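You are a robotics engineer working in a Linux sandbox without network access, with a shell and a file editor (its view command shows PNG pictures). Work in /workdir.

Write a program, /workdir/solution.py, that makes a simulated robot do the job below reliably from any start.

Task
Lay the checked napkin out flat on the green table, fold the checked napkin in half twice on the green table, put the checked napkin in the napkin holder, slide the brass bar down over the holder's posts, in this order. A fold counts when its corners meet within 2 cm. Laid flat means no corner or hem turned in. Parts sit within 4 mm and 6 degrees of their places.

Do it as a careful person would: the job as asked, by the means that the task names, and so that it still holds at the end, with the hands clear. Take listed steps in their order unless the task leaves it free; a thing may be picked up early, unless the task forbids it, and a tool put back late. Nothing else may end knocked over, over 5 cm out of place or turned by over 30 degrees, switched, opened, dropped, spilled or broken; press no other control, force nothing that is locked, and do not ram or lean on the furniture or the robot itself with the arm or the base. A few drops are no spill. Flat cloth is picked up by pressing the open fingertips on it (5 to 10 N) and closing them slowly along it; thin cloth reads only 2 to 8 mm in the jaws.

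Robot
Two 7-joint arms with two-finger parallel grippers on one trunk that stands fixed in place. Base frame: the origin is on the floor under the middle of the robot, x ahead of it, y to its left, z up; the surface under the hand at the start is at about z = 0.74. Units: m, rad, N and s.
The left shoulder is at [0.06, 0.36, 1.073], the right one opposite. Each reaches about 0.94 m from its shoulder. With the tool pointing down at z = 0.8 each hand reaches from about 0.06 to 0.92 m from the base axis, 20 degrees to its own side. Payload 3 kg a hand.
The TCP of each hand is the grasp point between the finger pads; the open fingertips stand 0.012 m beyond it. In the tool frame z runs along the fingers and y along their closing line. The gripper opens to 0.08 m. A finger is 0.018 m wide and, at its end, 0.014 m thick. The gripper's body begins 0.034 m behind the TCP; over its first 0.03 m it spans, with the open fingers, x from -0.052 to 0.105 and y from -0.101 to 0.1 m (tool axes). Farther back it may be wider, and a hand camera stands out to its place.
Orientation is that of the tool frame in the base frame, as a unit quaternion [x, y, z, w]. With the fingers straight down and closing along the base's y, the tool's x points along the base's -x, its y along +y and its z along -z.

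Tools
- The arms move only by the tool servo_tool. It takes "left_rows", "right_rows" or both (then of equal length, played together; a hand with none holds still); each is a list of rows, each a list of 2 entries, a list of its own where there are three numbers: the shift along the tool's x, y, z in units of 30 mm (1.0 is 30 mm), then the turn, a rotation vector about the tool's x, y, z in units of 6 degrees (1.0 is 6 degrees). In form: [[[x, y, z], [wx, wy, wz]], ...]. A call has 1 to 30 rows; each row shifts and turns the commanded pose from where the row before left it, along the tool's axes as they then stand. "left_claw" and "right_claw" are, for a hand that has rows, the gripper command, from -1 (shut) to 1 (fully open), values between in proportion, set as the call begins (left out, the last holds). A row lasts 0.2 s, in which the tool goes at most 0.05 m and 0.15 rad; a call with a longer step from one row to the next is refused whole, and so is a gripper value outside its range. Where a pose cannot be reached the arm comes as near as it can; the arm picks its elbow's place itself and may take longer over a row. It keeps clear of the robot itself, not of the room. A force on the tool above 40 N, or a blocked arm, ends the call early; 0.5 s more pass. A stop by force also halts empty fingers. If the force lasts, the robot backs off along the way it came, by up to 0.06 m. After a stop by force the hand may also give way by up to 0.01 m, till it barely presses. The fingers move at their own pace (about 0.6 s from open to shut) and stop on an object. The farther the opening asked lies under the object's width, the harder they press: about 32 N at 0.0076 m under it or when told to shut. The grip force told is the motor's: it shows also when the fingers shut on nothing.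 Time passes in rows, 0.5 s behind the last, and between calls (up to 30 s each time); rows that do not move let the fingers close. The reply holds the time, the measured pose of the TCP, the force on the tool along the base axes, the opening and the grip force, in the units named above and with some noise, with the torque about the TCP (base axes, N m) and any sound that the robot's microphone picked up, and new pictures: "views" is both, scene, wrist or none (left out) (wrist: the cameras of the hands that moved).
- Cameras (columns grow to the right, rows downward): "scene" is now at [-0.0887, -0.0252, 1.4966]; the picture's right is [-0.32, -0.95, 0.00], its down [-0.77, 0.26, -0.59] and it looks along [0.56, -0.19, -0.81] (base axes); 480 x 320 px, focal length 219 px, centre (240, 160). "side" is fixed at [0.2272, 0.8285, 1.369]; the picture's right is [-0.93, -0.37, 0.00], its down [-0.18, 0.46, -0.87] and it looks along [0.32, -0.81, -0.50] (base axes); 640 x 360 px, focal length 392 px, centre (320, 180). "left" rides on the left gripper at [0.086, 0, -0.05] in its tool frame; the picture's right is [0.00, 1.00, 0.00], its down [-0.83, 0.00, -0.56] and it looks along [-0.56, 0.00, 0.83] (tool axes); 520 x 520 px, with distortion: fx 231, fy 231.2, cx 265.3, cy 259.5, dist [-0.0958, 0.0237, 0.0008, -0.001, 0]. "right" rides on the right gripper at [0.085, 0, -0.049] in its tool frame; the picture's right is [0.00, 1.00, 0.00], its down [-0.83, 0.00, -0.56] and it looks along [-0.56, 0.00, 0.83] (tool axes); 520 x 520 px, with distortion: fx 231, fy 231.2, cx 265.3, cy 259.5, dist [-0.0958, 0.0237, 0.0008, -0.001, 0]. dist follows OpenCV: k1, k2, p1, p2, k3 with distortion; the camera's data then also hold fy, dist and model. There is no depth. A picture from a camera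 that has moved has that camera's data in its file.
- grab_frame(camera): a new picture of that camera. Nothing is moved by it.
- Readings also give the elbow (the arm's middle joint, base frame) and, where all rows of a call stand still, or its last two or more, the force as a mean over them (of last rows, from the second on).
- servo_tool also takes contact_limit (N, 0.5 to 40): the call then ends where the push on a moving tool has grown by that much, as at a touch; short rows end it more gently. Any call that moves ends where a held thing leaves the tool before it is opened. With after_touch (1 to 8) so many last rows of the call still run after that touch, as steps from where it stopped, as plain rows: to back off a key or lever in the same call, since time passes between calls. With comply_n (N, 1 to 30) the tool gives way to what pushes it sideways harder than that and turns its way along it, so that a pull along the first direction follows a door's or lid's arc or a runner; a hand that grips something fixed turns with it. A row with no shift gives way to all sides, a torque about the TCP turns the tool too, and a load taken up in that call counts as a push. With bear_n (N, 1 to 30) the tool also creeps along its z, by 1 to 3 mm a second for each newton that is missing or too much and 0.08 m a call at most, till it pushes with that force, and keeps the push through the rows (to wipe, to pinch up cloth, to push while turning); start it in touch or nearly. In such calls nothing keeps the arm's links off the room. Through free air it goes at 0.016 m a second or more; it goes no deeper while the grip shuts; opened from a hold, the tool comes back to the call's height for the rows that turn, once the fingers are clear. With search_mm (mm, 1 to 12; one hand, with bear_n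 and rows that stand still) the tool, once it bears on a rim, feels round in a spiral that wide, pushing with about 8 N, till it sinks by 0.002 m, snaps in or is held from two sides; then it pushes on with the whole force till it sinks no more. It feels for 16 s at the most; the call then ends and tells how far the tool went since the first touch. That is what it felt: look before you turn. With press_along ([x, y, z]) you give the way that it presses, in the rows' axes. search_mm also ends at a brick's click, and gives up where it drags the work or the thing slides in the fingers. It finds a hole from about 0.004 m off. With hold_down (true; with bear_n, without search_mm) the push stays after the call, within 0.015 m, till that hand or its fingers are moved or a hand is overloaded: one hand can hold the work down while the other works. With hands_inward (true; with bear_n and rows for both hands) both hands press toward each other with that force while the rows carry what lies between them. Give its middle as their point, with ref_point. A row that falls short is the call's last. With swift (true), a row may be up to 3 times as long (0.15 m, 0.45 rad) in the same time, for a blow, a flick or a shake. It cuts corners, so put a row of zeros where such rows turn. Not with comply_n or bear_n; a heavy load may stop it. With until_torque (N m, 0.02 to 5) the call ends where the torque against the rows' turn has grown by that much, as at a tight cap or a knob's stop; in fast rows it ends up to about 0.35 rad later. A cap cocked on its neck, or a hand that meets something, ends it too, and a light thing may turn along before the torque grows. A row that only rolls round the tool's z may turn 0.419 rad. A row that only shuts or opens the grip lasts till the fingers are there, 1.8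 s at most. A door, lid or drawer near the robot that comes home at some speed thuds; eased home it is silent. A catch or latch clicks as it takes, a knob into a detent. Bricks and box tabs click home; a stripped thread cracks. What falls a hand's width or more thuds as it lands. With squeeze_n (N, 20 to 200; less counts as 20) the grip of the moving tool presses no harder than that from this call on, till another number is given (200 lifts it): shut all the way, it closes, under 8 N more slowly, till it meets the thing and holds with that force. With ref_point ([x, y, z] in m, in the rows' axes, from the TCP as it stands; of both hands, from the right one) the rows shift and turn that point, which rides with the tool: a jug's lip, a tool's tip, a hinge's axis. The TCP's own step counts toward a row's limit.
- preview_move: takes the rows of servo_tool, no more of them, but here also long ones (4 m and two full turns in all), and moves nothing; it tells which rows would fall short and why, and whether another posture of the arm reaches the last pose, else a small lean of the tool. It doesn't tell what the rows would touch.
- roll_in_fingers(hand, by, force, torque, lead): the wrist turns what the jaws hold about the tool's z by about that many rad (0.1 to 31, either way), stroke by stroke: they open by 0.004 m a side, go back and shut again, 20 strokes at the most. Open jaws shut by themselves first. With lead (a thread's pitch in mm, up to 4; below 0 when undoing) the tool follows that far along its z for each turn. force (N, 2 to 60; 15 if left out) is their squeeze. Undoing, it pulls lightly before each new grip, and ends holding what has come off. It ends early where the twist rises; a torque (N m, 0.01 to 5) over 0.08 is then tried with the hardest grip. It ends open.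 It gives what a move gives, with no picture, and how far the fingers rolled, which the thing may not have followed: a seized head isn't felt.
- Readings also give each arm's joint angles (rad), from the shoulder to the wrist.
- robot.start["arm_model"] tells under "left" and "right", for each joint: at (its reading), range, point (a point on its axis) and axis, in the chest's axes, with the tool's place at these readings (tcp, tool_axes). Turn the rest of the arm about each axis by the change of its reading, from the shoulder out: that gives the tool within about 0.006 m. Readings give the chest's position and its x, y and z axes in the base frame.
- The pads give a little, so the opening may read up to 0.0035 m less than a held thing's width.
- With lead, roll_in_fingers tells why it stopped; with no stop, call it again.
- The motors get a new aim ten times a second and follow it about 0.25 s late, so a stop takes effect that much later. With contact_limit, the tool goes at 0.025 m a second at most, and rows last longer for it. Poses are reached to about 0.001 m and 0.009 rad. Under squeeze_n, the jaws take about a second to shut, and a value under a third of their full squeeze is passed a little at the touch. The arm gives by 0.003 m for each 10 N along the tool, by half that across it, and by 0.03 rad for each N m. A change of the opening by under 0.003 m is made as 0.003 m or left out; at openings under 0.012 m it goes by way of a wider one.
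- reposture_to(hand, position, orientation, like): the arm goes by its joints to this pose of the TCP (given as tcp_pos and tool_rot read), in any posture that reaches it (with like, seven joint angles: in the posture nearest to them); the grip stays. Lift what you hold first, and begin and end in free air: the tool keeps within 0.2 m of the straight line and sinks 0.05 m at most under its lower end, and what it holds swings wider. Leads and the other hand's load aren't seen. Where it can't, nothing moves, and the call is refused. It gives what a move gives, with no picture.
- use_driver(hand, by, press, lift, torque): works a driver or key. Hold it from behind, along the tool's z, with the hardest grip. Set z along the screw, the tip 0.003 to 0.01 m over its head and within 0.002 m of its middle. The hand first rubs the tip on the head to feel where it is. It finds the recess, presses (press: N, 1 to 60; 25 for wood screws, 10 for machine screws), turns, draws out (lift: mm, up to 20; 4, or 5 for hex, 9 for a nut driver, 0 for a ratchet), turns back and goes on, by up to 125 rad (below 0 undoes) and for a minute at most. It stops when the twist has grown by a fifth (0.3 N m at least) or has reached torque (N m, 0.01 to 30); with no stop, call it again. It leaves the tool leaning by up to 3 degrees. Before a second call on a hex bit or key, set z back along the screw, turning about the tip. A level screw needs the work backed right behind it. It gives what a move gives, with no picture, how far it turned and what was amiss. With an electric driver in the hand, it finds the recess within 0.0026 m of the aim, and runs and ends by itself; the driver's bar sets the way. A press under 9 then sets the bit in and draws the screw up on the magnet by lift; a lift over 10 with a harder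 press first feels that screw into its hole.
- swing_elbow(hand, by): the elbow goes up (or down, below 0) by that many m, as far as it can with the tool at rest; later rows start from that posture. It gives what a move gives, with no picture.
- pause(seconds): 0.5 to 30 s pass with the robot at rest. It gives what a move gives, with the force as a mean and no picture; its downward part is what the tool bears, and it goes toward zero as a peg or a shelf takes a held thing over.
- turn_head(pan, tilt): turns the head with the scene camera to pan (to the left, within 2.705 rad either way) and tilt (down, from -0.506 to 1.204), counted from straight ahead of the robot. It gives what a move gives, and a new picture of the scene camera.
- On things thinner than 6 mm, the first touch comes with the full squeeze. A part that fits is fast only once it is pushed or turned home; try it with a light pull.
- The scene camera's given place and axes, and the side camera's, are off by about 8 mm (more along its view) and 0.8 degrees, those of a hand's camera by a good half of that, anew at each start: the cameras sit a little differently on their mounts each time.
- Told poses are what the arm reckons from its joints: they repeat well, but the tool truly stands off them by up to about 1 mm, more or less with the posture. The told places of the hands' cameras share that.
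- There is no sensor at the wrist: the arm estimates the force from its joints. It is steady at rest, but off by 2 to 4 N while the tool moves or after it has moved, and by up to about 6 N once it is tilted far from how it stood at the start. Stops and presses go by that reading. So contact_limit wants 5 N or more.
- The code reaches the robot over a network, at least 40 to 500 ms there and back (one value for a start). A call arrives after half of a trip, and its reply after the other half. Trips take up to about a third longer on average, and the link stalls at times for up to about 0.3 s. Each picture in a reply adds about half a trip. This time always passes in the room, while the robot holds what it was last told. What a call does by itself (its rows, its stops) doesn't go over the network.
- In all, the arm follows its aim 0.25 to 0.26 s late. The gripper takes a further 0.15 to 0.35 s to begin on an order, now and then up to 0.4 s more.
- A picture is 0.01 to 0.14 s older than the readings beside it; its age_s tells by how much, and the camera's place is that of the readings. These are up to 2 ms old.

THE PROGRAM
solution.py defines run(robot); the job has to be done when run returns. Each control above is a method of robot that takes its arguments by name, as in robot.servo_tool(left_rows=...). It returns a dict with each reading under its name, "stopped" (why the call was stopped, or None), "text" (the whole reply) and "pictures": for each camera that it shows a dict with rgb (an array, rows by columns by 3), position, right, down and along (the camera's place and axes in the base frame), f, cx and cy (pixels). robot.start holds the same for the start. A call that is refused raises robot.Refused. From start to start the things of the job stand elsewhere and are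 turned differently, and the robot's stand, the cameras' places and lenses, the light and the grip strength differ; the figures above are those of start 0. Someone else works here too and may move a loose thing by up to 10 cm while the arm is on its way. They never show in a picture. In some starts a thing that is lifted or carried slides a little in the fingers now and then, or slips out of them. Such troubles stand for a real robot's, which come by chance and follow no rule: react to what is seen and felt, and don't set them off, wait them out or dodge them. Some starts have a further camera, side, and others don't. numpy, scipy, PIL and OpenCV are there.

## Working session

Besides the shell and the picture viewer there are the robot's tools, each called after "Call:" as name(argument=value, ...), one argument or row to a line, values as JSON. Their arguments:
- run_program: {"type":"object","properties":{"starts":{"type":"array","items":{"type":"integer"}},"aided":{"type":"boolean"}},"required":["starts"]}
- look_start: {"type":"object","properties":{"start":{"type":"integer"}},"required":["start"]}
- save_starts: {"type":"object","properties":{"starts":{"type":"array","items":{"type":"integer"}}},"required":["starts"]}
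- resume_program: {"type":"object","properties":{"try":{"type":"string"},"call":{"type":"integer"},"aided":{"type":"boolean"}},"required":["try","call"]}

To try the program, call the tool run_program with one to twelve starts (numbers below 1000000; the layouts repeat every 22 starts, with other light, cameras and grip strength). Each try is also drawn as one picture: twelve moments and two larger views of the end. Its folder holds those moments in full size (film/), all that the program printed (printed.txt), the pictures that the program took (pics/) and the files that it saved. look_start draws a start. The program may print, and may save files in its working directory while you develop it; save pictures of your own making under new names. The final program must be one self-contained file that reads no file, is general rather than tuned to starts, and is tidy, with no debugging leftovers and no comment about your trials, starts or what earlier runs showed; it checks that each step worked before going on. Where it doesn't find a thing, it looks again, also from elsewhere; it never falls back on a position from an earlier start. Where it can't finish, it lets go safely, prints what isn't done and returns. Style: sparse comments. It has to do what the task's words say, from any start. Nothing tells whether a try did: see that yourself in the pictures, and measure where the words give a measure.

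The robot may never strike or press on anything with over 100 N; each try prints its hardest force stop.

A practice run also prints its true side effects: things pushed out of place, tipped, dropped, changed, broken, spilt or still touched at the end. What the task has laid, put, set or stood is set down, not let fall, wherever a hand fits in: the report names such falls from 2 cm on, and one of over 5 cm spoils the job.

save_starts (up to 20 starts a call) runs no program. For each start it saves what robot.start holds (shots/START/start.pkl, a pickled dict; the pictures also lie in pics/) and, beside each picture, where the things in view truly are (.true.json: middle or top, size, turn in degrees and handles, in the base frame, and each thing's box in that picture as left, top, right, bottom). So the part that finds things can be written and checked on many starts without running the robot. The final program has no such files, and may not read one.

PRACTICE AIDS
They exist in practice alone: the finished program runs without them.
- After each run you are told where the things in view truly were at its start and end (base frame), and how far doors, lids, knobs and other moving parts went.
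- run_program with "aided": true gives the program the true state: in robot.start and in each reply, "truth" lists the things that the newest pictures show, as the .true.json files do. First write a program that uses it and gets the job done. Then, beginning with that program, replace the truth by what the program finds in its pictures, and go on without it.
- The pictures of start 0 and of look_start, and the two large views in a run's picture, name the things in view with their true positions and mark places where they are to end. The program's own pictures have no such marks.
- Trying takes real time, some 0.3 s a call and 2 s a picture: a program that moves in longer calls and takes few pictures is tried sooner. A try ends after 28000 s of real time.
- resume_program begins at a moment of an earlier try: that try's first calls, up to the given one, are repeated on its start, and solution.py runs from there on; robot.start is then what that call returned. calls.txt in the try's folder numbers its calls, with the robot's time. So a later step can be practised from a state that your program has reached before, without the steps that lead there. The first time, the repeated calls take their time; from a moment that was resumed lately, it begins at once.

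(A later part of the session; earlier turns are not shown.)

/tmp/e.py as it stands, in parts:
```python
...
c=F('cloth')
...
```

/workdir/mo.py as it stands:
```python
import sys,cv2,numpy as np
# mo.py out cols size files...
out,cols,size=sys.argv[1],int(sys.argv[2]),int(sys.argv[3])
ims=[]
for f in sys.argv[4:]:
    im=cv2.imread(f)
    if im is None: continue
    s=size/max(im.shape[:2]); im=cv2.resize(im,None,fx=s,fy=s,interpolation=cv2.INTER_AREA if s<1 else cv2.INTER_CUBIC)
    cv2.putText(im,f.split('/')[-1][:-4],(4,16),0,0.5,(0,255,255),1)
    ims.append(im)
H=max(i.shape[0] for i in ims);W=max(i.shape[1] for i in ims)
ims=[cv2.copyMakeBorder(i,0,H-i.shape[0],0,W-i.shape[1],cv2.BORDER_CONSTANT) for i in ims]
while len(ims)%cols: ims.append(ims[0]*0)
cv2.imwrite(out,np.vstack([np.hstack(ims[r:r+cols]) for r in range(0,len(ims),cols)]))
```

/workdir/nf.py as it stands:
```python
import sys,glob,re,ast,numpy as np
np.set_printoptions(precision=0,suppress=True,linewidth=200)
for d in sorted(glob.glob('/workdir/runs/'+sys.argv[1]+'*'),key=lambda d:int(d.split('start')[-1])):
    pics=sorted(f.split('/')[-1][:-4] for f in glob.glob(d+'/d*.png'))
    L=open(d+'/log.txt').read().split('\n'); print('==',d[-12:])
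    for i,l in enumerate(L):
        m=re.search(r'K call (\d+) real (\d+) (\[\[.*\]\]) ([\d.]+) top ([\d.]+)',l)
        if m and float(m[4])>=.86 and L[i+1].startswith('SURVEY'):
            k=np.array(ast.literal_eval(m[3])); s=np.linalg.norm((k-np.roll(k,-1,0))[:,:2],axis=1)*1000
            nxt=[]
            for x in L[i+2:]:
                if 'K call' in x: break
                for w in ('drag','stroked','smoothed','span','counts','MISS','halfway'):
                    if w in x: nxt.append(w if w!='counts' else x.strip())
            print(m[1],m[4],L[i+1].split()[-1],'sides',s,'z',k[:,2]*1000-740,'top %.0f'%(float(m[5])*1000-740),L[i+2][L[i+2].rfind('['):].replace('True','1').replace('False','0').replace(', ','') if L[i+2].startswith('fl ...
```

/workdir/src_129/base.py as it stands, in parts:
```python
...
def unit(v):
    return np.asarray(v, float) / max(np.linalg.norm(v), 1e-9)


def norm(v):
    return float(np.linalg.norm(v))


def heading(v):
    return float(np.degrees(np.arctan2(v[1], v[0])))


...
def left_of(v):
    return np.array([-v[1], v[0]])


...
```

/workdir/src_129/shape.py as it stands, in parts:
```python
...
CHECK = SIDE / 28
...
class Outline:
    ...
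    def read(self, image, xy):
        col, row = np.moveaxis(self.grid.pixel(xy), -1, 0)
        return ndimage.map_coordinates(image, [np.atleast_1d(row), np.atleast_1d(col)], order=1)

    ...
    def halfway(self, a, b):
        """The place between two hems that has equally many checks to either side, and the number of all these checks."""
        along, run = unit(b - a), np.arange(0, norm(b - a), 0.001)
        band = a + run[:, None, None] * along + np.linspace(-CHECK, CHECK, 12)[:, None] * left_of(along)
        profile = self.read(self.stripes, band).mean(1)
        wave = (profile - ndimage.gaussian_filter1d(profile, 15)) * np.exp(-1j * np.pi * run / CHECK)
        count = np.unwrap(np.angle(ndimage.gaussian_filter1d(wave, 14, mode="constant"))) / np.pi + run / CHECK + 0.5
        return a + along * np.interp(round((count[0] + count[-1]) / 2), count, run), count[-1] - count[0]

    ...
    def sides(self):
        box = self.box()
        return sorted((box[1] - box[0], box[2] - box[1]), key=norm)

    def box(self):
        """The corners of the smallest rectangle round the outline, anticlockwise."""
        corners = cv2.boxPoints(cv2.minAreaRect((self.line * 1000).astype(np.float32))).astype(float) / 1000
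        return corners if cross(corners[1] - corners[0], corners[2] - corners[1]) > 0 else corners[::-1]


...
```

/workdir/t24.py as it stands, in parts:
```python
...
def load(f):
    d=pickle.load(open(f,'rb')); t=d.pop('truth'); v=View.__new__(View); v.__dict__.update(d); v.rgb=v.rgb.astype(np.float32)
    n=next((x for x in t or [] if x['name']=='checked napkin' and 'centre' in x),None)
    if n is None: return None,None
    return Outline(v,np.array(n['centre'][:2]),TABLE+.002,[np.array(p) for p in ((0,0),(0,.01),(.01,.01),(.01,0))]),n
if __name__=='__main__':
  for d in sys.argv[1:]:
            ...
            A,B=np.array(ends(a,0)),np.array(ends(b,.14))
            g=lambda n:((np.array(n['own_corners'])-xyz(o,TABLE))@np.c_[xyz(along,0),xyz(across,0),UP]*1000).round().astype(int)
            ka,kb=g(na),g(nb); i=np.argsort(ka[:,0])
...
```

```bash
cd /workdir; python3 nf.py 130 | cut -c1-220; python3 nf.py 129 | cut -c1-220 | head -70
```

```text
== s/130_start3
== s/130_start4
== s/130_start7
133 0.9 0.942 sides [292. 324. 314. 292.] z [2. 1. 6. 1.] top 31 [0011] counts [26.771 27.957 28.329 27.972] stroked
142 0.98 1.021 sides [312. 324. 314. 310.] z [8. 1. 5. 1.] top 11 [0111] smoothed
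156 0.98 1.017 sides [312. 324. 313. 309.] z [8. 1. 5. 1.] top 11 [0111] drag stroked
170 0.98 1.030 sides [321. 322. 315. 311.] z [8. 1. 6. 1.] top 11 [0111] stroked
179 0.98 1.025 sides [315. 324. 314. 311.] z [8. 1. 5. 1.] top 11 [0111] smoothed
192 0.98 1.022 sides [315. 324. 312. 310.] z [8. 1. 5. 1.] top 11 [0111] span
== /130_start10
== /130_start13
197 0.98 1.020 sides [316. 311. 322. 332.] z [1. 1. 1. 1.] top 7 [0111] smoothed
210 0.98 1.019 sides [314. 312. 322. 332.] z [1. 1. 1. 1.] top 7 [0111] drag stroked
225 0.99 1.024 sides [318. 312. 328. 330.] z [1. 1. 1. 1.] top 7 [0111] stroked
235 0.98 1.024 sides [315. 312. 324. 332.] z [1. 1. 1. 1.] top 6 [0111] smoothed
253 0.98 1.019 sides [314. 314. 324. 332.] z [1. 1. 1. 1.] top 7 [0111] 
== /130_start25
168 0.87 0.909 sides [320. 304. 329. 259.] z [1. 6. 1. 2.] top 23 [1111] counts [24.947 28.019 26.129 27.917] stroked
180 0.88 0.922 sides [313. 311. 329. 262.] z [1. 5. 1. 3.] top 23 [1111] 
== /130_start26
== /130_start29
== /130_start32
98 0.96 1.001 sides [326. 316. 297. 317.] z [ 1. 12.  1. 12.] top 15 [1110] counts [28.293 28.482 28.238 28.441] stroked
109 0.98 1.023 sides [323. 319. 306. 316.] z [ 3. 12.  1. 12.] top 13 [1110] smoothed
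123 0.98 1.023 sides [323. 319. 319. 325.] z [ 3. 12.  1. 15.] top 15 [1011] span
174 0.92 0.960 sides [265. 330. 323. 334.] z [1. 1. 1. 1.] top 32 [1101] stroked
186 0.99 1.025 sides [320. 328. 318. 333.] z [1. 1. 1. 1.] top 13 [1111] counts [28.228 28.36  28.236 28.016] halfway
== /130_start47
117 0.9 0.940 sides [260. 285. 310. 331.] z [1. 3. 1. 1.] top 17 [0111] counts [28.276 28.454 28.248 25.636] stroked
126 0.97 1.006 sides [327. 318. 328. 328.] z [1. 1. 1. 1.] top 10 [1111] counts [28.065 28.406 28.152 28.397] halfway drag stroked
143 0.97 1.014 sides [329. 319. 331. 329.] z [1. 1. 1. 1.] top 13 [1111] counts [28.203 28.45  28.081 28.39 ] halfway
== /130_start54
== /130_start69
107 0.96 1.007 sides [312. 300. 313. 308.] z [12.  1.  1. 19.] top 24 [0101] counts [28.339 28.34  28.128 28.28 ] stroked
117 0.97 1.015 sides [312. 306. 309. 308.] z [11.  1.  1. 20.] top 23 [0101] smoothed
142 0.98 1.021 sides [308. 309. 322. 325.] z [12.  1.  1.  1.] top 12 [0111] span
== s/129_start2
291 0.87 0.909 sides [285. 329. 311. 297.] z [3. 1. 1. 4.] top 31 [1111] counts [28.264 26.473 24.337 28.407] stroked
303 0.88 0.918 sides [294. 331. 320. 288.] z [3. 1. 1. 5.] top 25 [1111] drag stroked
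316 0.93 0.971 sides [322. 331. 325. 294.] z [7. 1. 1. 5.] top 17 [1111] stroked
331 0.93 0.969 sides [318. 331. 323. 295.] z [6. 1. 1. 5.] top 17 [1111] span
380 0.98 1.010 sides [330. 332. 327. 320.] z [1. 2. 6. 1.] top 9 [1111] counts [28.26  28.208 28.264 28.114] halfway
== s/129_start3
99 0.99 1.030 sides [334. 326. 319. 331.] z [1. 3. 8. 4.] top 9 [1111] counts [28.253 28.343 28.281 28.346] halfway
400 0.96 1.002 sides [326. 300. 328. 307.] z [8. 2. 1. 3.] top 19 [1011] counts [28.135 27.006 26.717 28.285] stroked
413 0.96 1.008 sides [308. 305. 327. 318.] z [9. 1. 1. 9.] top 16 [1110] smoothed
426 0.96 1.003 sides [310. 303. 327. 318.] z [9. 1. 1. 9.] top 14 [1111] drag stroked
439 0.97 1.013 sides [318. 303. 329. 320.] z [8. 1. 1. 9.] top 14 [1111] counts [28.19  28.117 26.624 28.318] stroked
449 0.97 1.010 sides [310. 305. 327. 320.] z [9. 1. 1. 9.] top 13 [1111] span
== s/129_start4
397 0.96 1.003 sides [323. 313. 328. 332.] z [ 1. 13.  7.  1.] top 13 [1111] counts [28.181 28.408 28.244 28.309] halfway
== s/129_start5
== s/129_start6
190 0.93 0.974 sides [311. 327. 332. 296.] z [2. 1. 1. 1.] top 16 [1111] counts [28.289 28.162 27.894 27.286] stroked
199 0.93 0.979 sides [324. 325. 313. 248.] z [2. 1. 1. 1.] top 20 [1111] drag stroked
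215 0.98 1.028 sides [325. 326. 333. 330.] z [2. 1. 1. 1.] top 10 [1111] counts [28.409 28.229 28.119 28.259] halfway
== s/129_start7
151 0.95 0.998 sides [320. 325. 321. 329.] z [1. 1. 1. 1.] top 11 [1111] counts [27.891 28.306 28.071 28.404] stroked
161 0.96 1.006 sides [316. 326. 328. 326.] z [1. 1. 1. 1.] top 12 [0111] smoothed
172 0.97 1.008 sides [323. 329. 328. 326.] z [1. 1. 1. 1.] top 9 [1111] counts [28.119 28.322 28.111 28.447] halfway
== s/129_start8
310 0.88 0.925 sides [321. 311. 305. 253.] z [ 1.  2.  6. 15.] top 18 [0111] span
385 0.98 1.035 sides [328. 324. 313. 318.] z [ 1. 10.  3. 17.] top 17 [0111] 
387 0.98 1.033 sides [328. 324. 313. 318.] z [ 1. 10.  3. 17.] top 17 [0111] stroked
399 0.99 1.044 sides [327. 323. 313. 318.] z [ 1. 10.  3. 17.] top 17 [0111] 
401 0.99 1.046 sides [327. 323. 313. 318.] z [ 1. 10.  3. 17.] top 17 [0111] span
423 0.89 0.933 sides [325. 252. 330. 271.] z [11. 17.  1.  1.] top 17 [1111] span
== s/129_start9
354 0.91 0.942 sides [312. 295. 323. 303.] z [ 1.  1.  8. 13.] top 20 [1111] counts [26.069 28.273 26.252 26.546] stroked
365 0.94 0.981 sides [325. 292. 319. 316.] z [11.  1.  8. 12.] top 17 [1111] drag stroked
381 0.95 0.992 sides [332. 292. 322. 319.] z [ 6.  1.  8. 12.] top 17 [1111] stroked
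392 0.95 0.993 sides [327. 291. 320. 318.] z [ 7.  1.  8. 12.] top 16 [1111] span
== /129_start10
122 0.97 1.019 sides [317. 320. 311. 330.] z [ 1. 25.  1.  7.] top 25 [1111] counts [28.176 28.285 28.026 27.919] halfway
305 0.96 1.008 sides [310. 314. 306. 325.] z [8. 1. 1. 1.] top 20 [1010] counts [28.18  28.351 28.237 27.862] stroked
315 0.97 1.010 sides [309. 315. 307. 320.] z [9. 1. 1. 1.] top 21 [1010] smoothed
338 0.97 1.010 sides [311. 312. 320. 321.] z [8. 1. 1. 1.] top 10 [1011] span
403 0.99 1.030 sides [319. 326. 325. 324.] z [ 1. 13.  1.  2.] top 13 [1111] counts [28.209 28.311 28.385 28.037] halfway
== /129_start11
376 0.89 0.930 sides [332. 246. 331. 329.] z [4. 1. 1. 8.] top 31 [1111] stroked
387 0.98 1.016 sides [332. 317. 328. 327.] z [3. 1. 1. 7.] top 13 [1111] counts [28.297 28.046 28.038 28.201] halfway stroked
404 0.99 1.029 sides [333. 323. 327. 327.] z [5. 1. 1. 8.] top 8 [1111] counts [28.345 28.169 28.171 28.159] halfway
== /129_start14
146 0.92 0.943 sides [282. 322. 324. 327.] z [1. 1. 1. 7.] top 26 [1111] counts [26.583 28.023 28.033 24.954] stroked
157 0.97 1.005 sides [321. 324. 324. 331.] z [1. 2. 1. 7.] top 16 [1111] counts [28.004 28.258 28.024 28.178] halfway
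== /129_start16
197 0.86 0.889 sides [319. 316. 267. 310.] z [ 4.  2.  6. 13.] top 31  counts [27.983 27.879 28.184 24.21 ] stroked
214 0.96 1.004 sides [304. 318. 325. 323.] z [ 4.  1.  6. 14.] top 14 [1011] smoothed
226 0.95 0.999 sides [309. 316. 325. 323.] z [ 4.  3.  6. 14.] top 14 [1011] 
228 0.95 0.999 sides [309. 316. 325. 323.] z [ 4.  3.  6. 14.] top 14 [1011] smoothed
246 0.96 1.010 sides [314. 321. 324. 327.] z [ 4.  2.  6. 14.] top 14 [1011] span
297 0.96 1.010 sides [327. 325. 314. 329.] z [1. 1. 1. 1.] top 16 [1101] counts [28.145 28.21  28.381 28.279] stroked
308 0.99 1.036 sides [322. 324. 332. 329.] z [1. 1. 1. 1.] top 12 [1101] smoothed
319 0.99 1.037 sides [327. 328. 332. 329.] z [1. 1. 1. 1.] top 9 [1111] counts [28.139 28.288 28.397 28.14 ] halfway
```

```bash
cd /workdir; for s in 47 32; do grep -A16 "MM strip" runs/130_start$s/log.txt | cut -c1-210; done; python3 mo.py /tmp/m.png 4 420 runs/130_start47/s0*.png runs/130_start32/s0*.png  runs/130_start47/d14* runs/130_start47/d16* runs/130_start32/d15* runs/130_start32/d16*
```

```text
   MM strip mid [163.5 166.5 169. ] far [328 333 337] [1, -4, 1] [10, -2, 1] [314, -40, 1] [323, -32, 1]
touch4 [ 24. -14.] [0. 0.] t346 | l [ 0.489 -0.325  0.756] Fz15.4 g0.0545 0.1 | r [ 0.548 -0.438  0.755] Fz13.9 g0.0545 0.0
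touch1 [ 27. -15.] [ 0. -1.] t349 | l [ 0.491 -0.325  0.756] Fz15.3 g0.0426 0.0 | r [ 0.553 -0.437  0.755] Fz14.6 g0.0426 0.0
touch1 [ 37. -15.] [1. 0.] t352 | l [ 0.5   -0.321  0.756] Fz14.5 g0.0301 0.1 | r [ 0.559 -0.434  0.755] Fz14.0 g0.0313 0.0
touch1 [ 43. -15.] [0. 0.] t355 | l [ 0.503 -0.32   0.756] Fz15.0 g0.0186 0.0 | r [ 0.564 -0.431  0.755] Fz14.9 g0.0173 0.1
shut t359 | l [ 0.511 -0.316  0.756] Fz14.7 g0.0106 36.8 | r [ 0.571 -0.428  0.755] Fz16.3 g0.0085 9.0
lift t361 | l [ 0.529 -0.303  0.774] Fz-1.2 g0.0106 36.1 | r [ 0.588 -0.418  0.778] Fz0.1 g0.003 36.5
   MM up [68, -5, 20] [68, -2, 19] [312, -39, 1] [323, -30, 1]
   !! 199 servo_tool 365.5 stopped in row 19 (left hand): the force on the tool passed its limit at 40 N (the readings are from after the stop); the commanded pose is now the measured one
   !! 200 servo_tool 366.2 stopped in row 1 (left hand): the force on the tool passed its limit at 40 N (the readings are from after the stop); the commanded pose is now the measured one
laid t366 | l [ 0.713 -0.194  0.774] Fz0.2 g0.0103 35.9 | r [ 0.775 -0.311  0.776] Fz0.4 g0.003 35.9
   MM let [282, -19, 4] [235, 4, 3] [314, -40, 1] [323, -30, 1]
     K call 205 real 824 [[0.701, -0.173, 0.744], [0.67, -0.215, 0.743], [0.732, -0.144, 0.741], [0.72, -0.139, 0.741]] 0.26 top 0.778
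   MM loose crease [161 166 170] far [328 334 337] [282, -19, 4] [235, 4, 3] [314, -40, 1] [323, -30, 1] MAX 94 box 171 184 sm -0.02
   !! 207 servo_tool 379.9 stopped in row 5 (left hand): the force on the tool passed its limit at 40 N (the readings are from after the stop); the commanded pose is now the measured one
touch6 [261. -32.] [-2.  0.] t389 | l [ 0.686 -0.21   0.772] Fz7.4 g0.0041 0.2 | r [ 0.749 -0.326  0.755] Fz6.2 g0.0041 0.7
smoothed t406 | l [ 0.719 -0.191  0.772] Fz6.2 g0.08 0.0 | r [ 0.781 -0.308  0.756] Fz7.2 g0.0798 0.8
   MM strip mid [168.  170.5 172. ] far [338 339 341] [5, -1, 8] [8, 3, 6] [332, -9, 1] [341, -5, 3]
touch4 [ 24. -17.] [ 0. -0.] t424 | l [ 0.503 -0.316  0.756] Fz14.4 g0.0548 0.1 | r [ 0.582 -0.419  0.754] Fz16.2 g0.0548 0.0
touch1 [ 26. -18.] [0. 0.] t427 | l [ 0.506 -0.315  0.756] Fz14.2 g0.0424 0.1 | r [ 0.584 -0.419  0.754] Fz15.8 g0.0433 2.5
   !! 223 servo_tool 428.2 stopped in row 4 (right hand): the held thing left the tool; the commanded pose is now the measured one
touch2 [ 35. -28.] [2. 0.] t433 | l [ 0.513 -0.311  0.756] Fz13.6 g0.0293 0.1 | r [ 0.592 -0.415  0.754] Fz14.5 g0.0298 0.2
touch2 [ 38. -40.] [ 0. -1.] t437 | l [ 0.517 -0.31   0.756] Fz13.7 g0.0191 0.1 | r [ 0.598 -0.411  0.754] Fz15.0 g0.0191 0.1
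shut t439 | l [ 0.523 -0.306  0.756] Fz14.7 g0.0037 12.3 | r [ 0.603 -0.408  0.754] Fz17.8 g0.0034 17.0
lift t440 | l [ 0.54  -0.291  0.776] Fz0.4 g0.0024 6.6 | r [ 0.619 -0.396  0.776] Fz-3.7 g0.0024 12.4
   MM up [66, 29, 25] [65, 19, 34] [324, -11, 1] [334, -6, 3]
laid t445 | l [ 0.709 -0.157  0.767] Fz0.6 g0.0024 6.0 | r [ 0.79  -0.262  0.766] Fz-2.0 g0.0024 12.3
   MM let [267, 5, 32] [260, -1, 24] [325, -10, 1] [336, -6, 3]
     K call 239 real 927 [[0.745, -0.112, 0.743], [0.734, -0.115, 0.741], [0.695, -0.161, 0.772], [0.686, -0.16, 0.764]] 0.26 top 0.772
   MM loose crease [161 164 168] far [333 337 339] [267, 5, 32] [260, -1, 24] [325, -10, 1] [336, -6, 3] MAX 76 box 174 176 sm 0.15
touch2 [ 71. -71.] [ 0. -1.] t466 | l [ 0.685 -0.175  0.76 ] Fz6.8 g0.0032 0.1 | r [ 0.765 -0.28   0.756] Fz6.4 g0.0036 0.1
smoothed t484 | l [ 0.714 -0.155  0.761] Fz7.9 g0.08 0.3 | r [ 0.795 -0.259  0.758] Fz7.9 g0.08 0.1
     K call 260 real 1002 [[0.744, -0.112, 0.743], [0.733, -0.115, 0.741], [0.72, -0.134, 0.747], [0.673, -0.165, 0.747]] 0.27 top 0.769
   MM s1 crease [162 164 168] far [334 337 339] [303, -3, 7] [246, -5, 7] [324, -11, 1] [335, -7, 3] MAX 89 box 173 178 sm 0.20
```

View /tmp/m.png

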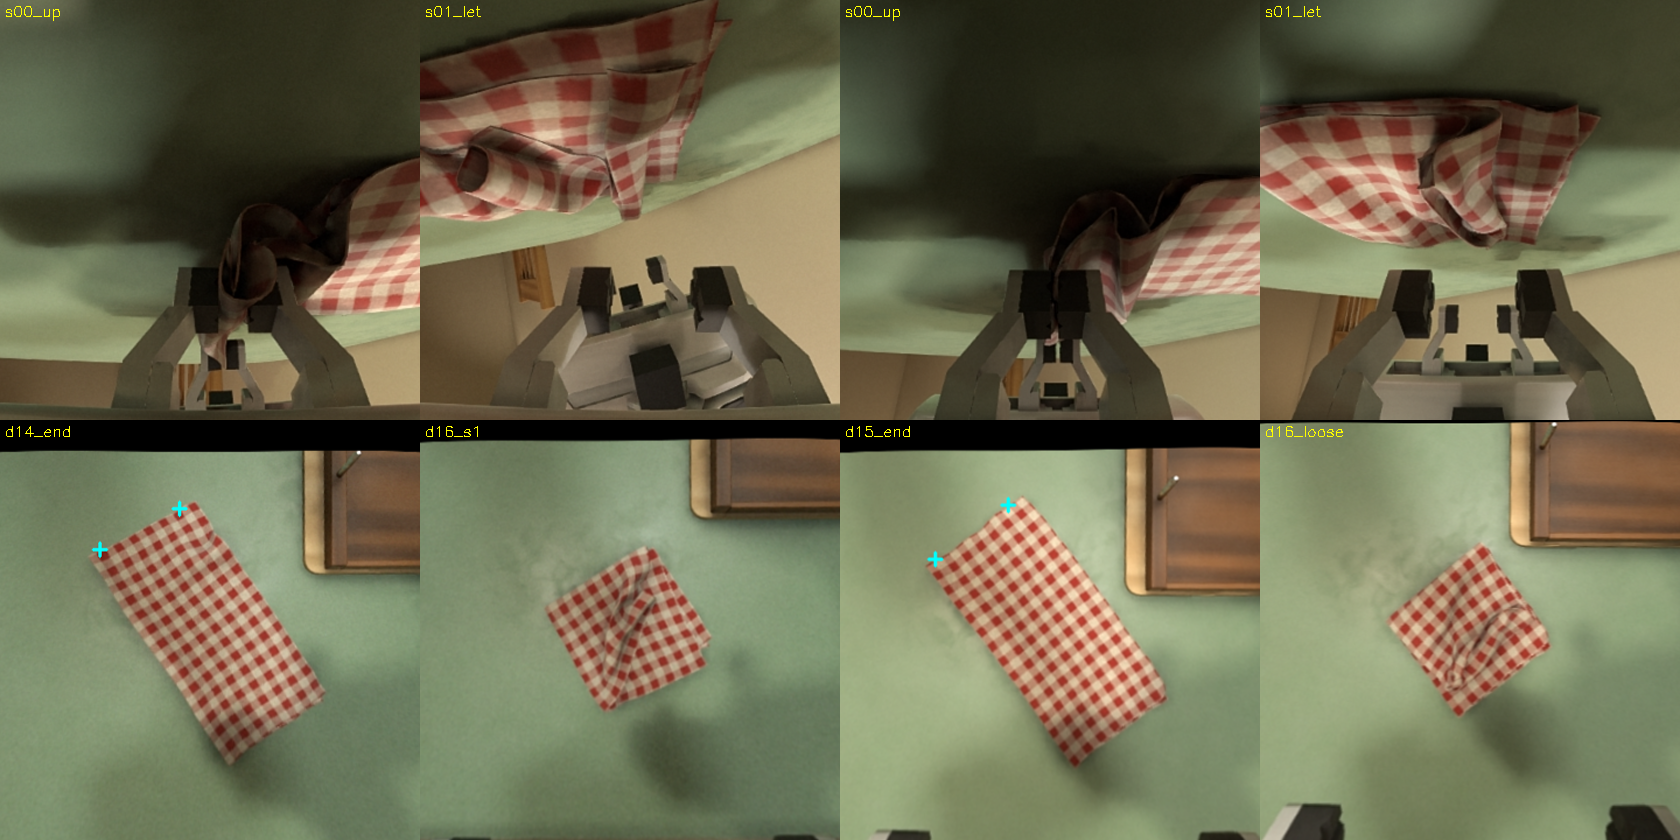

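```bash
cd /workdir; cat > t26.py <<'E'
exec(open('t24.py').read().split("if __name__")[0])
import os
def one_face(s):
    long,maps=unit(s.sides()[1]),[]
    return maps
def pattern(s):
    """local agreement with one plane check pattern"""
    b=s.box(); mid=b.mean(0); u=unit(b[1]-b[0]); v=left_of(u)
    g=np.mgrid[-.1:.1:.0015,-.1:.1:.0015]; xy=mid+g[0][...,None]*u+g[1][...,None]*v
    im=s.read(s.stripes,xy); depth=s.read(s.depth,xy); m=depth>.004; core=depth>.015
    G=lambda a,sg:ndimage.gaussian_filter(a*m,sg,mode='constant')/(ndimage.gaussian_filter(m*1.,sg,mode='constant')+1e-6)
    out=[]
    for ax in (0,1):
        sg=[8,2] if ax==0 else [2,8]
        w=G((im-G(im,sg))*np.exp(-1j*np.pi*g[ax]/CHECK),sg)
        ks=np.arange(-40,41,2.)
        E0,E1=np.exp(-1j*np.outer(ks,g[0][:,0])),np.exp(-1j*np.outer(ks,g[1][0]))
        F=E0@(w*core)@E1.T; i,j=np.unravel_index(abs(F).argmax(),F.shape)
        r=w*np.outer(E0[i],E1[j])/F[i,j]*core.sum()
        out.append(r)
    return out,depth,xy,im
if __name__=='__main__':
  rows=[];ims=[]
  for f in sorted(sum([glob.glob(p) for p in sys.argv[1:]],[])):
    try: s,n=load(f)
    except Exception as e: continue
    if not s or not s.found or norm(s.sides()[1])>.2: continue
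    k=np.array(n['own_corners']); mx=1000*max(norm((p-q)[:2]) for p in k for q in k); m3=1000*max(norm(p-q) for p in k for q in k)
    R,depth,xy,im=pattern(s); c=np.minimum(R[0].real,R[1].real)
    w=(s.weave*np.exp(-4j*np.radians(heading(s.sides()[1])))).real
    rows.append((mx,'%3.0f %3.0f %-28s box %.0f %.0f sm %5.2f'%(mx,m3,f[5:-4].replace('start',''),*[1000*norm(x) for x in s.sides()],np.percentile(w[s.depth>.012],5))+' | '+' '.join('%5.2f'%c[depth>d].min() for d in (.012,.016,.02,.025))+' | %.3f %.3f'%((c[depth>.012]<0).mean(),(c[depth>.012]<.3).mean())))
    a=np.hstack([np.dstack([im/im.max()]*3),np.dstack([(R[0].real*.5+.5),(c*.5+.5),(R[1].real*.5+.5)]).clip(0,1)*(depth>.004)[...,None]]); a=(a*255).astype(np.uint8).copy()
    for p in k: cv2.circle(a,tuple(int(x) for x in np.unravel_index(np.linalg.norm(xy-p[:2],axis=2).argmin(),depth.shape)[::-1]),2,(0,0,255),-1)
    cv2.putText(a,'%.0f %s'%(mx,f[5:-4].replace('start','')[:12]),(2,10),0,.4,(0,255,255),1); ims.append((mx,a))
  for r in sorted(rows): print(r[1])
  ims=[a for _,a in sorted(ims,key=lambda x:x[0])]
  while len(ims)%6: ims.append(ims[0]*0)
  cv2.imwrite('/tmp/m.png',np.vstack([np.hstack(ims[r:r+6]) for r in range(0,len(ims),6)]))
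E
python3 t26.py 'runs/118_*/k*_folded.pkl' 'runs/12[4-9]_*/k*_folded.pkl' 'runs/130_*/k*_s1.pkl' 'runs/130_*/k*_loose.pkl'
```

```text
 13  16 124_10/k03_folded            box 173 183 sm  0.55 | -0.31  0.15  0.43  0.58 | 0.005 0.016
 14  16 129_14/k04_folded            box 172 176 sm  0.32 | -0.80 -0.43 -0.17  0.26 | 0.010 0.022
 14  16 129_14/k03_folded            box 174 177 sm  0.33 | -0.58 -0.31 -0.08  0.27 | 0.008 0.022
 15  16 129_14/k02_folded            box 172 176 sm  0.39 | -0.48 -0.25 -0.03  0.19 | 0.008 0.021
 15  18 129_11/k04_folded            box 175 176 sm  0.34 | -0.48 -0.25 -0.07  0.34 | 0.007 0.020
 16  18 129_11/k02_folded            box 175 176 sm  0.31 | -0.76 -0.39 -0.15  0.27 | 0.009 0.023
 16  18 129_11/k03_folded            box 175 177 sm  0.31 | -0.56 -0.29 -0.07  0.33 | 0.007 0.021
 17  17 118_6/k02_folded             box 176 176 sm  0.46 | -0.17 -0.13  0.28  0.54 | 0.007 0.034
 17  18 118_6/k03_folded             box 177 178 sm  0.40 | -0.05 -0.04  0.18  0.42 | 0.007 0.044
 18  19 118_6/k04_folded             box 175 177 sm  0.40 | -0.08 -0.08  0.01  0.38 | 0.006 0.036
 19  20 118_3/k04_folded             box 175 179 sm  0.55 | -0.15 -0.09  0.32  0.50 | 0.008 0.023
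 19  20 118_3/k02_folded             box 175 180 sm  0.52 | -0.39 -0.26  0.22  0.61 | 0.011 0.030
 19  20 118_3/k03_folded             box 175 181 sm  0.55 | -0.12 -0.05  0.34  0.50 | 0.004 0.022
 20  23 118_4/k02_folded             box 175 177 sm  0.40 | -0.13  0.04  0.21  0.37 | 0.001 0.015
 20  23 118_4/k03_folded             box 174 179 sm  0.47 | -0.14  0.04  0.18  0.38 | 0.001 0.012
 22  25 118_4/k04_folded             box 174 179 sm  0.53 |  0.03  0.13  0.28  0.42 | 0.000 0.005
 22  23 129_10/k02_folded            box 178 178 sm  0.45 | -0.66 -0.26 -0.05  0.01 | 0.040 0.099
 23  23 129_10/k03_folded            box 180 181 sm  0.39 | -1.44 -1.26 -0.76 -0.42 | 0.068 0.122
 23  25 129_16/k02_folded            box 177 186 sm  0.36 | -1.45 -1.45 -1.43 -1.13 | 0.109 0.159
 23  28 129_6/k02_folded             box 174 177 sm  0.14 | -1.33 -0.76 -0.22  0.02 | 0.026 0.045
 23  24 129_10/k06_folded            box 176 188 sm  0.37 | -1.48 -1.37 -1.35 -1.31 | 0.178 0.250
 23  24 118_5/k02_folded             box 174 178 sm  0.62 |  0.03  0.11  0.25  0.51 | 0.000 0.012
 25  25 118_5/k03_folded             box 173 178 sm  0.66 |  0.16  0.19  0.25  0.49 | 0.000 0.008
 25  26 118_5/k04_folded             box 173 178 sm  0.69 |  0.16  0.23  0.32  0.42 | 0.000 0.007
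 31  31 129_3/k02_folded             box 176 184 sm  0.59 | -0.45 -0.22 -0.04  0.27 | 0.004 0.012
 32  36 129_4/k02_folded             box 171 192 sm  0.35 | -1.26 -0.93 -0.63 -0.47 | 0.069 0.106
 37  37 129_7/k02_folded             box 179 193 sm  0.43 | -0.88 -0.74 -0.51 -0.13 | 0.028 0.052
 76  79 130_32/k02_loose             box 173 178 sm  0.14 | -2.02 -2.02 -2.02 -2.02 | 0.302 0.367
 89  89 130_32/k03_s1                box 173 178 sm  0.19 | -1.79 -1.65 -1.51 -1.51 | 0.169 0.275
 94  94 130_47/k03_loose             box 171 184 sm -0.02 | -2.82 -2.09 -2.07 -2.01 | 0.291 0.407
105 107 130_47/k04_s1                box 182 186 sm -0.17 | -2.56 -2.49 -2.42 -2.34 | 0.287 0.358
145 145 118_9/k02_folded             box 160 176 sm -0.35 | -2.59 -2.59 -2.59 -2.59 | 0.196 0.255
155 155 127_10/k03_folded            box 174 181 sm -0.26 | -2.58 -2.58 -2.58 -2.58 | 0.246 0.337
158 158 118_10/k02_folded            box 178 180 sm  0.29 | -1.11 -1.11 -1.11 -1.11 | 0.195 0.270
177 177 118_1/k02_folded             box 173 186 sm  0.17 | -3.00 -2.83 -2.83 -2.80 | 0.316 0.380
196 196 118_8/k02_folded             box 172 185 sm  0.07 | -2.71 -2.71 -2.71 -2.59 | 0.317 0.364
```

View /tmp/m.png

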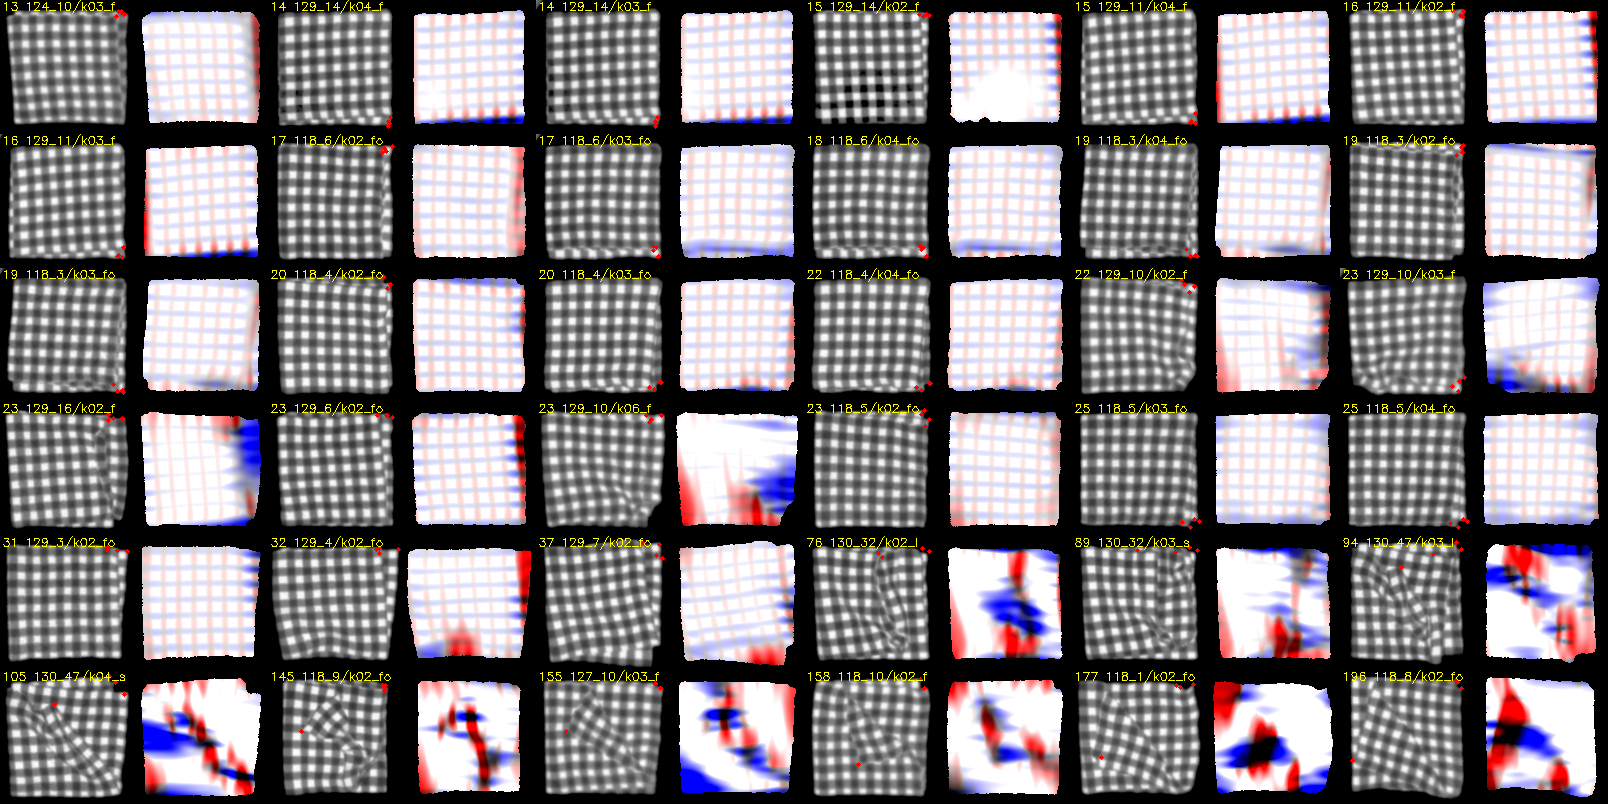

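```bash
cd /workdir; for r in 096 097 098 099 100 101 102 109; do grep -h -E "VARIANT|AT (hang|land|laid|free|end)" runs/${r}_start2/log.txt | cut -c1-170; done; grep -h -E "GAPS STOWED|^in\?" runs/118_*/log.txt runs/129_*/log.txt runs/128*/log.txt| cut -c1-170; python3 t26.py 'runs/1[12]*/k*_in.pkl' | cut -c1-120
```

```text
=== VARIANT br(j,-1)
   AT hang [135, 63, 88] [132, 64, 80] [98, 68, 84] [86, 65, 90] tips [109, 0, 230] g 0.0028 top 1.01 max 49
   AT land [140, 30, 11] [128, 31, 5] [92, 66, 1] [68, 66, 3] tips [95, 0, 142] g 0.0028 top 0.922 max 80
   AT laid [75, 76, 3] [80, 82, 1] [57, 70, 1] [61, 65, 0] tips [-59, 0, 16] g 0.0032 top 0.794 max 26
   AT free [76, 77, 3] [80, 82, 1] [58, 71, 1] [61, 65, 0] tips [-94, 1, 83] g 0.0248 top 0.795 max 25
=== VARIANT j.bring=lambda j=j: br(j,-1,up=()); stow(j,210)
   AT hang [135, -76, 233] [137, -73, 245] [119, -77, 239] [121, -79, 232] tips [108, 0, 230] g 0.0032 top 1.005 max 18
   AT land [109, -82, 147] [111, -80, 156] [98, -78, 150] [102, -80, 141] tips [96, 0, 141] g 0.0032 top 0.916 max 13
   AT laid [-70, -82, 10] [-79, -80, 17] [-82, -38, 2] [-76, -50, 1] tips [-60, 1, 14] g 0.0035 top 0.787 max 46
   AT free [-71, -82, 1] [-84, -79, 3] [-84, -40, 3] [-77, -52, 1] tips [-95, 0, 82] g 0.0252 top 0.775 max 44
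   AT end [-70, -82, 1] [-83, -79, 3] [-83, -40, 3] [-76, -52, 1] tips [-94, 0, 82] g 0.0252 top 0.775 max 44
=== VARIANT br(j,-1,COMB)
   AT hang [195, 62, 87] [192, 63, 79] [157, 67, 84] [146, 64, 90] tips [171, -1, 229] g 0.0028 top 1.01 max 49
   AT land [123, 82, 5] [126, 85, -1] [122, 68, -5] [120, 65, 0] tips [80, 0, 135] g 0.0028 top 0.916 max 21
   AT laid [74, 82, 4] [79, 85, 3] [80, 66, 1] [73, 66, 1] tips [-59, -1, 16] g 0.0028 top 0.795 max 20
   AT free [42, 82, 4] [48, 84, 3] [48, 66, 1] [41, 65, 1] tips [-119, 0, 64] g 0.0157 top 0.78 max 20
=== VARIANT br(j,1,COMB)
   AT hang [-134, 55, 87] [-138, 55, 79] [-174, 67, 83] [-188, 65, 89] tips [-169, -1, 229] g 0.0028 top 1.009 max 55
   AT land [-116, 49, -1] [-118, 45, -5] [-145, 61, 5] [-148, 56, 8] tips [-80, 0, 135] g 0.0028 top 0.915 max 33
   AT laid [-69, 59, 1] [-75, 85, 1] [-80, 68, 12] [-78, 66, 12] tips [60, -1, 16] g 0.0032 top 0.792 max 27
   AT free [-39, 59, 1] [-45, 85, 1] [-49, 68, 12] [-29, 75, 4] tips [120, 0, 64] g 0.0161 top 0.788 max 27
=== VARIANT br(j,-1,LEAN,hang=25)
   AT hang [163, 65, 88] [163, 68, 79] [155, 48, 77] [146, 48, 83] tips [170, 0, 229] g 0.0028 top 1.008 max 26
   AT land [125, 81, 1] [129, 80, -6] [121, 66, -8] [118, 66, -3] tips [69, 1, 126] g 0.0028 top 0.905 max 18
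   AT laid [75, 79, 3] [82, 80, 3] [81, 62, 1] [73, 63, 1] tips [-58, -1, 18] g 0.0028 top 0.797 max 19
   AT free [75, 79, 3] [81, 80, 3] [81, 62, 1] [73, 63, 1] tips [-99, -1, 74] g 0.0157 top 0.785 max 19
=== VARIANT br(j,-1,LOW)
   AT hang [324, 64, 88] [322, 65, 80] [289, 68, 84] [276, 65, 90] tips [301, 0, 230] g 0.0028 top 1.01 max 48
   AT land [300, 53, -9] [297, 54, -15] [258, 67, -12] [246, 65, -5] tips [268, 0, 134] g 0.0028 top 0.915 max 55
   AT laid [78, 80, 4] [82, 82, 3] [80, 66, 1] [77, 63, 0] tips [-58, -1, 16] g 0.0028 top 0.795 max 20
   AT free [78, 80, 4] [83, 82, 3] [80, 66, 1] [76, 64, 1] tips [-99, -2, 74] g 0.0157 top 0.78 max 19
=== VARIANT j.fold_strip() and stow(j,210)
   AT end [203, -3, 10] [300, 42, -7] [361, -18, -4] [360, -20, -15] tips [-21, 369, 243] g 0.0794 top 0.777 max 159
=== VARIANT j.napkin=np.array([.626,-.297]); j.fold_strip() and stow(j,210)
   AT hang [173, -51, 25] [186, -59, 8] [205, -66, 13] [225, -75, 24] tips [201, 1, 165] g 0.0024 top 0.944 max 57
   AT laid [66, -75, 0] [83, -75, 2] [82, -73, 4] [78, -75, 4] tips [-59, 1, 17] g 0.0024 top 0.794 max 17
   AT free [66, -75, 1] [83, -75, 2] [82, -73, 4] [76, -75, 4] tips [-100, 1, 85] g 0.0164 top 0.777 max 17
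   AT end [66, -75, 1] [83, -75, 2] [82, -73, 4] [76, -75, 4] tips [-21, 369, 242] g 0.0801 top 0.777 max 17
   GAPS STOWED max 33 10[-12, -1, 7] 20[-8, -31, 0] 21[4, -30, -7] 30[1, -9, 0] 31[13, -8, -7] 32[9, 22, 0] top 0.783 at [0.439, -0.02]
in? 0.161 0.161 0.090
   GAPS STOWED max 13 10[-8, 10, 4] 20[-7, 8, 3] 21[2, -3, -1] 30[1, 6, 1] 31[9, -4, -3] 32[8, -1, -2] top 0.77 at [0.449, -0.075]
in? 0.165 0.166 0.088
   GAPS STOWED max 16 10[3, -4, -3] 20[0, -14, -4] 21[-3, -10, -1] 30[5, -16, 8] 31[1, -12, 11] 32[5, -2, 12] top 0.775 at [0.442, -0.072]
in? 0.156 0.164 0.083
   GAPS STOWED max 33 10[14, -18, 9] 20[-18, -27, -1] 21[-32, -9, -10] 30[9, -19, 0] 31[-5, -2, -9] 32[27, 7, 1] top 0.777 at [0.486, -0.014]
in? 0.165 0.172 0.093
   GAPS STOWED max 18 10[17, -5, 3] 20[17, -1, 1] 21[0, 4, -2] 30[15, 6, 0] 31[-2, 11, -3] 32[-2, 7, -1] top 0.774 at [0.438, -0.072]
in? 0.155 0.157 0.094
   GAPS STOWED max 10 10[9, 3, 1] 20[9, 1, 4] 21[0, -2, 3] 30[7, -3, 6] 31[-2, -7, 5] 32[-2, -4, 2] top 0.772 at [0.492, -0.022]
in? 0.155 0.159 0.090Traceback (most recent call last):
  File "/workdir/t26.py", line 38, in <module>
    cv2.imwrite('/tmp/m.png',np.vstack([np.hstack(ims[r:r+6]) for r in range(0,len(ims),6)]))
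                             ~~~~~~~~~^^^^^^^^^^^^^^^^^^^^^^^^^^^^^^^^^^^^^^^^^^^^^^^^^^^^^^
    return _nx.concatenate(arrs, 0, dtype=dtype, casting=casting)
           ~~~~~~~~~~~~~~~^^^^^^^^^^^^^^^^^^^^^^^^^^^^^^^^^^^^^^^
ValueError: need at least one array to concatenate
```

```bash
cd /workdir; cat src/hands.py; grep -n "def cloth_mask" -A32 src/vis.py
```

```text
def comfortable(hand, p, yaw):
    """The yaw nearest to this one that leaves the last joint some room at p."""
    middle = heading(p[:2] - SHOULDER[hand]) + WRIST_MIDDLE[hand]
    return middle + float(np.clip(wrap(yaw - middle), -138, 138))


def either_way(hand, p, closing):
    """Of the two yaws that close the jaws along this heading, the one that is easier on the wrist."""
    middle = heading(p[:2] - SHOULDER[hand]) + WRIST_MIDDLE[hand]
    return middle + wrap(closing - 90 - middle, 180)


def stance(hand, p, yaw, partner=None):
    """The rotation at p with this yaw. The wrist leans away from a partner hand, and as far as the arm's span asks."""
    wanted = 0 if partner is None else 17 * np.sign((partner[:2] - p[:2]) @ towards(yaw))
    degrees = np.array(sorted(range(-50, 51), key=abs))
    leans = np.r_[np.outer(wanted + degrees[:55], towards(yaw)), np.outer(degrees, unit(p[:2] - SHOULDER[hand]))]
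    angles = np.radians(np.linalg.norm(leans, axis=1))
    fingers = np.c_[np.radians(leans) * np.sinc(angles / np.pi)[:, None], -np.cos(angles)]
    shoulder = xyz(SHOULDER[hand], SHOULDER_HEIGHT) - p
    spans = np.hypot(np.linalg.norm(np.cross(fingers, shoulder), axis=1) - 0.088, fingers @ shoulder + 0.207)
    possible = (spans > 0.245) & (spans < 0.686)
    return tool(yaw, leans[possible.argmax() if possible.any() else -1])


def tip_at(xy, z, rot):
    """The TCP's place when the middle of the fingertips' lowest edge is at this place."""
    along, side = rot.apply(UP), rot.apply([1, 0, 0])
    return xyz(xy, z) - 0.012 * along + UP * 0.009 * abs(side[2])
98:def cloth_mask(view, grid, z, board):
99-    """The napkin's silhouette on a level raster, and the cells of the raster that the view covers.
100-    Over wood and within the board's corners, only what lies between its red checks counts."""
101-    rgb, seen = view.sample(grid.at(z))
102-    red, blue, _ = view.tints(cv2.GaussianBlur(rgb, (0, 0), 0.0008 / grid.res))
103-    checks = seen & (red > 0.65) & (blue > 0.1 - 0.2 * red) & (rgb[..., 0] > 30)
104-    checks = grow(shrink(checks, 0.002 / grid.res + 0.5), 0.002 / grid.res + 0.5)
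105-    wood = (cv2.blur(blue, (5, 5)) < -0.12 - 0.1 * red).astype(np.uint8)
106-    wood = cv2.fillConvexPoly(wood, grid.pixel(board).round().astype(np.int32), 1) > 0
107-    near = grow(checks, 0.03 / grid.res)
108-    body = shrink(grow(checks, 0.02 / grid.res), 0.02 / grid.res)
109-    mask = seen & near & ((red > 0.14) | (body & (rgb[..., 0] > 245))) & (body | ~wood)
110-    mask = shrink(grow(shrink(mask, 1), 4), 3)
111-    labels, n = ndimage.label(mask)
112-    if not (checks & mask).any():
113-        return np.zeros_like(mask), seen
114-    best = np.argmax(np.bincount(labels[checks & mask]))
115-    return ndimage.binary_fill_holes(labels == best), seen
```

```bash
cd /workdir; ls runs/1[12]*/k*_in.pkl; sed -i "s/TABLE+.002,\[np/(FLOOR if '_in.' in f else TABLE)+.002,[np/; s/    if n is None: return None,None/    if n is None: print('no truth',f); return None,None/" t24.py; python3 t26.py 'runs/1[12]*/k*_in.pkl' 2>&1 | cut -c1-120 | tail; sed 's/norm(s.sides()\[1\])>.2:/norm(s.sides()[1])<.3:/; s/g=np.mgrid\[-.1:.1:.0015,-.1:.1:.0015\]/g=np.mgrid[-.18:.18:.0015,-.18:.18:.0015]/; s/for p in k for q in k)/for p in k for q in k if norm(p-q)<.15)/g; s/tmp\/m.png/tmp\/m2.png/' t26.py > t27.py; python3 t27.py 'runs/118_*/k00_folded.pkl' 'runs/12[89]_*/k00_folded.pkl' | cut -c1-120
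```

```text
runs/118_start3/k05_in.pkl
runs/118_start4/k05_in.pkl
runs/118_start5/k05_in.pkl
runs/118_start6/k05_in.pkl
runs/129_start11/k05_in.pkl
runs/129_start14/k05_in.pkl
Traceback (most recent call last):
  File "/workdir/t26.py", line 38, in <module>
    cv2.imwrite('/tmp/m.png',np.vstack([np.hstack(ims[r:r+6]) for r in range(0,len(ims),6)]))
                             ~~~~~~~~~^^^^^^^^^^^^^^^^^^^^^^^^^^^^^^^^^^^^^^^^^^^^^^^^^^^^^^
ValueError: need at least one array to concatenate
  4   4 129_6/k00_folded             box 176 342 sm  0.74 |  0.17  0.18  0.19  0.31 | 0.000 0.006
  4   5 129_3/k00_folded             box 172 346 sm  0.72 |  0.51  0.54  0.58  0.62 | 0.000 0.000
  4  11 129_11/k00_folded            box 173 344 sm  0.74 |  0.22  0.38  0.40  0.48 | 0.000 0.001
  5   5 118_10/k00_folded            box 175 342 sm  0.75 | -0.09 -0.06  0.02  0.25 | 0.002 0.009
  6  19 128_15/k00_folded            box 171 345 sm  0.72 |  0.49  0.55  0.58  0.60 | 0.000 0.000
  7   8 128_1/k00_folded             box 177 343 sm  0.74 |  0.49  0.51  0.52  0.53 | 0.000 0.000
  8   8 128_13/k00_folded            box 176 341 sm  0.75 |  0.36  0.37  0.39  0.52 | 0.000 0.000
  9  17 118_7/k00_folded             box 176 342 sm  0.76 |  0.34  0.44  0.47  0.55 | 0.000 0.000
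  9  11 129_14/k00_folded            box 174 345 sm  0.75 |  0.29  0.37  0.39  0.62 | 0.000 0.000
 10  10 129_4/k00_folded             box 172 345 sm  0.71 | -0.11  0.24  0.51  0.55 | 0.000 0.002
 11  11 118_3/k00_folded             box 173 342 sm  0.74 |  0.50  0.53  0.58  0.61 | 0.000 0.000
 11  12 129_16/k00_folded            box 174 344 sm  0.73 |  0.45  0.47  0.48  0.59 | 0.000 0.000
 12  12 129_7/k00_folded             box 174 346 sm  0.75 |  0.07  0.08  0.09  0.22 | 0.000 0.011
 12  13 118_9/k00_folded             box 175 344 sm  0.75 |  0.36  0.36  0.36  0.38 | 0.000 0.000
 13  15 128_20/k00_folded            box 174 345 sm  0.76 |  0.37  0.52  0.56  0.59 | 0.000 0.000
 13  13 118_4/k00_folded             box 175 345 sm  0.76 |  0.39  0.45  0.46  0.48 | 0.000 0.000
 13  13 118_5/k00_folded             box 175 343 sm  0.74 |  0.53  0.57  0.59  0.63 | 0.000 0.000
 14  22 128_0/k00_folded             box 174 344 sm  0.75 | -0.01  0.23  0.38  0.57 | 0.000 0.003
 17  17 128_21/k00_folded            box 174 345 sm  0.74 |  0.08  0.25  0.37  0.45 | 0.000 0.002
 17  25 128_19/k00_folded            box 177 343 sm  0.75 |  0.41  0.44  0.48  0.51 | 0.000 0.000
 17  17 118_6/k00_folded             box 172 341 sm  0.71 | -0.04  0.09  0.19  0.41 | 0.001 0.011
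 17  29 129_10/k00_folded            box 173 344 sm  0.74 |  0.38  0.43  0.48  0.56 | 0.000 0.000
 18  18 128_18/k00_folded            box 173 346 sm  0.74 |  0.25  0.36  0.38  0.43 | 0.000 0.000
 20  26 118_8/k00_folded             box 176 342 sm  0.75 |  0.33  0.33  0.33  0.39 | 0.000 0.000
 21  21 128_17/k00_folded            box 173 348 sm  0.62 | -1.24 -1.04 -0.78 -0.49 | 0.013 0.029
 22  23 129_2/k00_folded             box 173 348 sm  0.50 | -1.12 -0.43 -0.07  0.04 | 0.011 0.039
 26  26 118_1/k00_folded             box 171 342 sm  0.69 | -0.37 -0.21 -0.08  0.18 | 0.002 0.010
```

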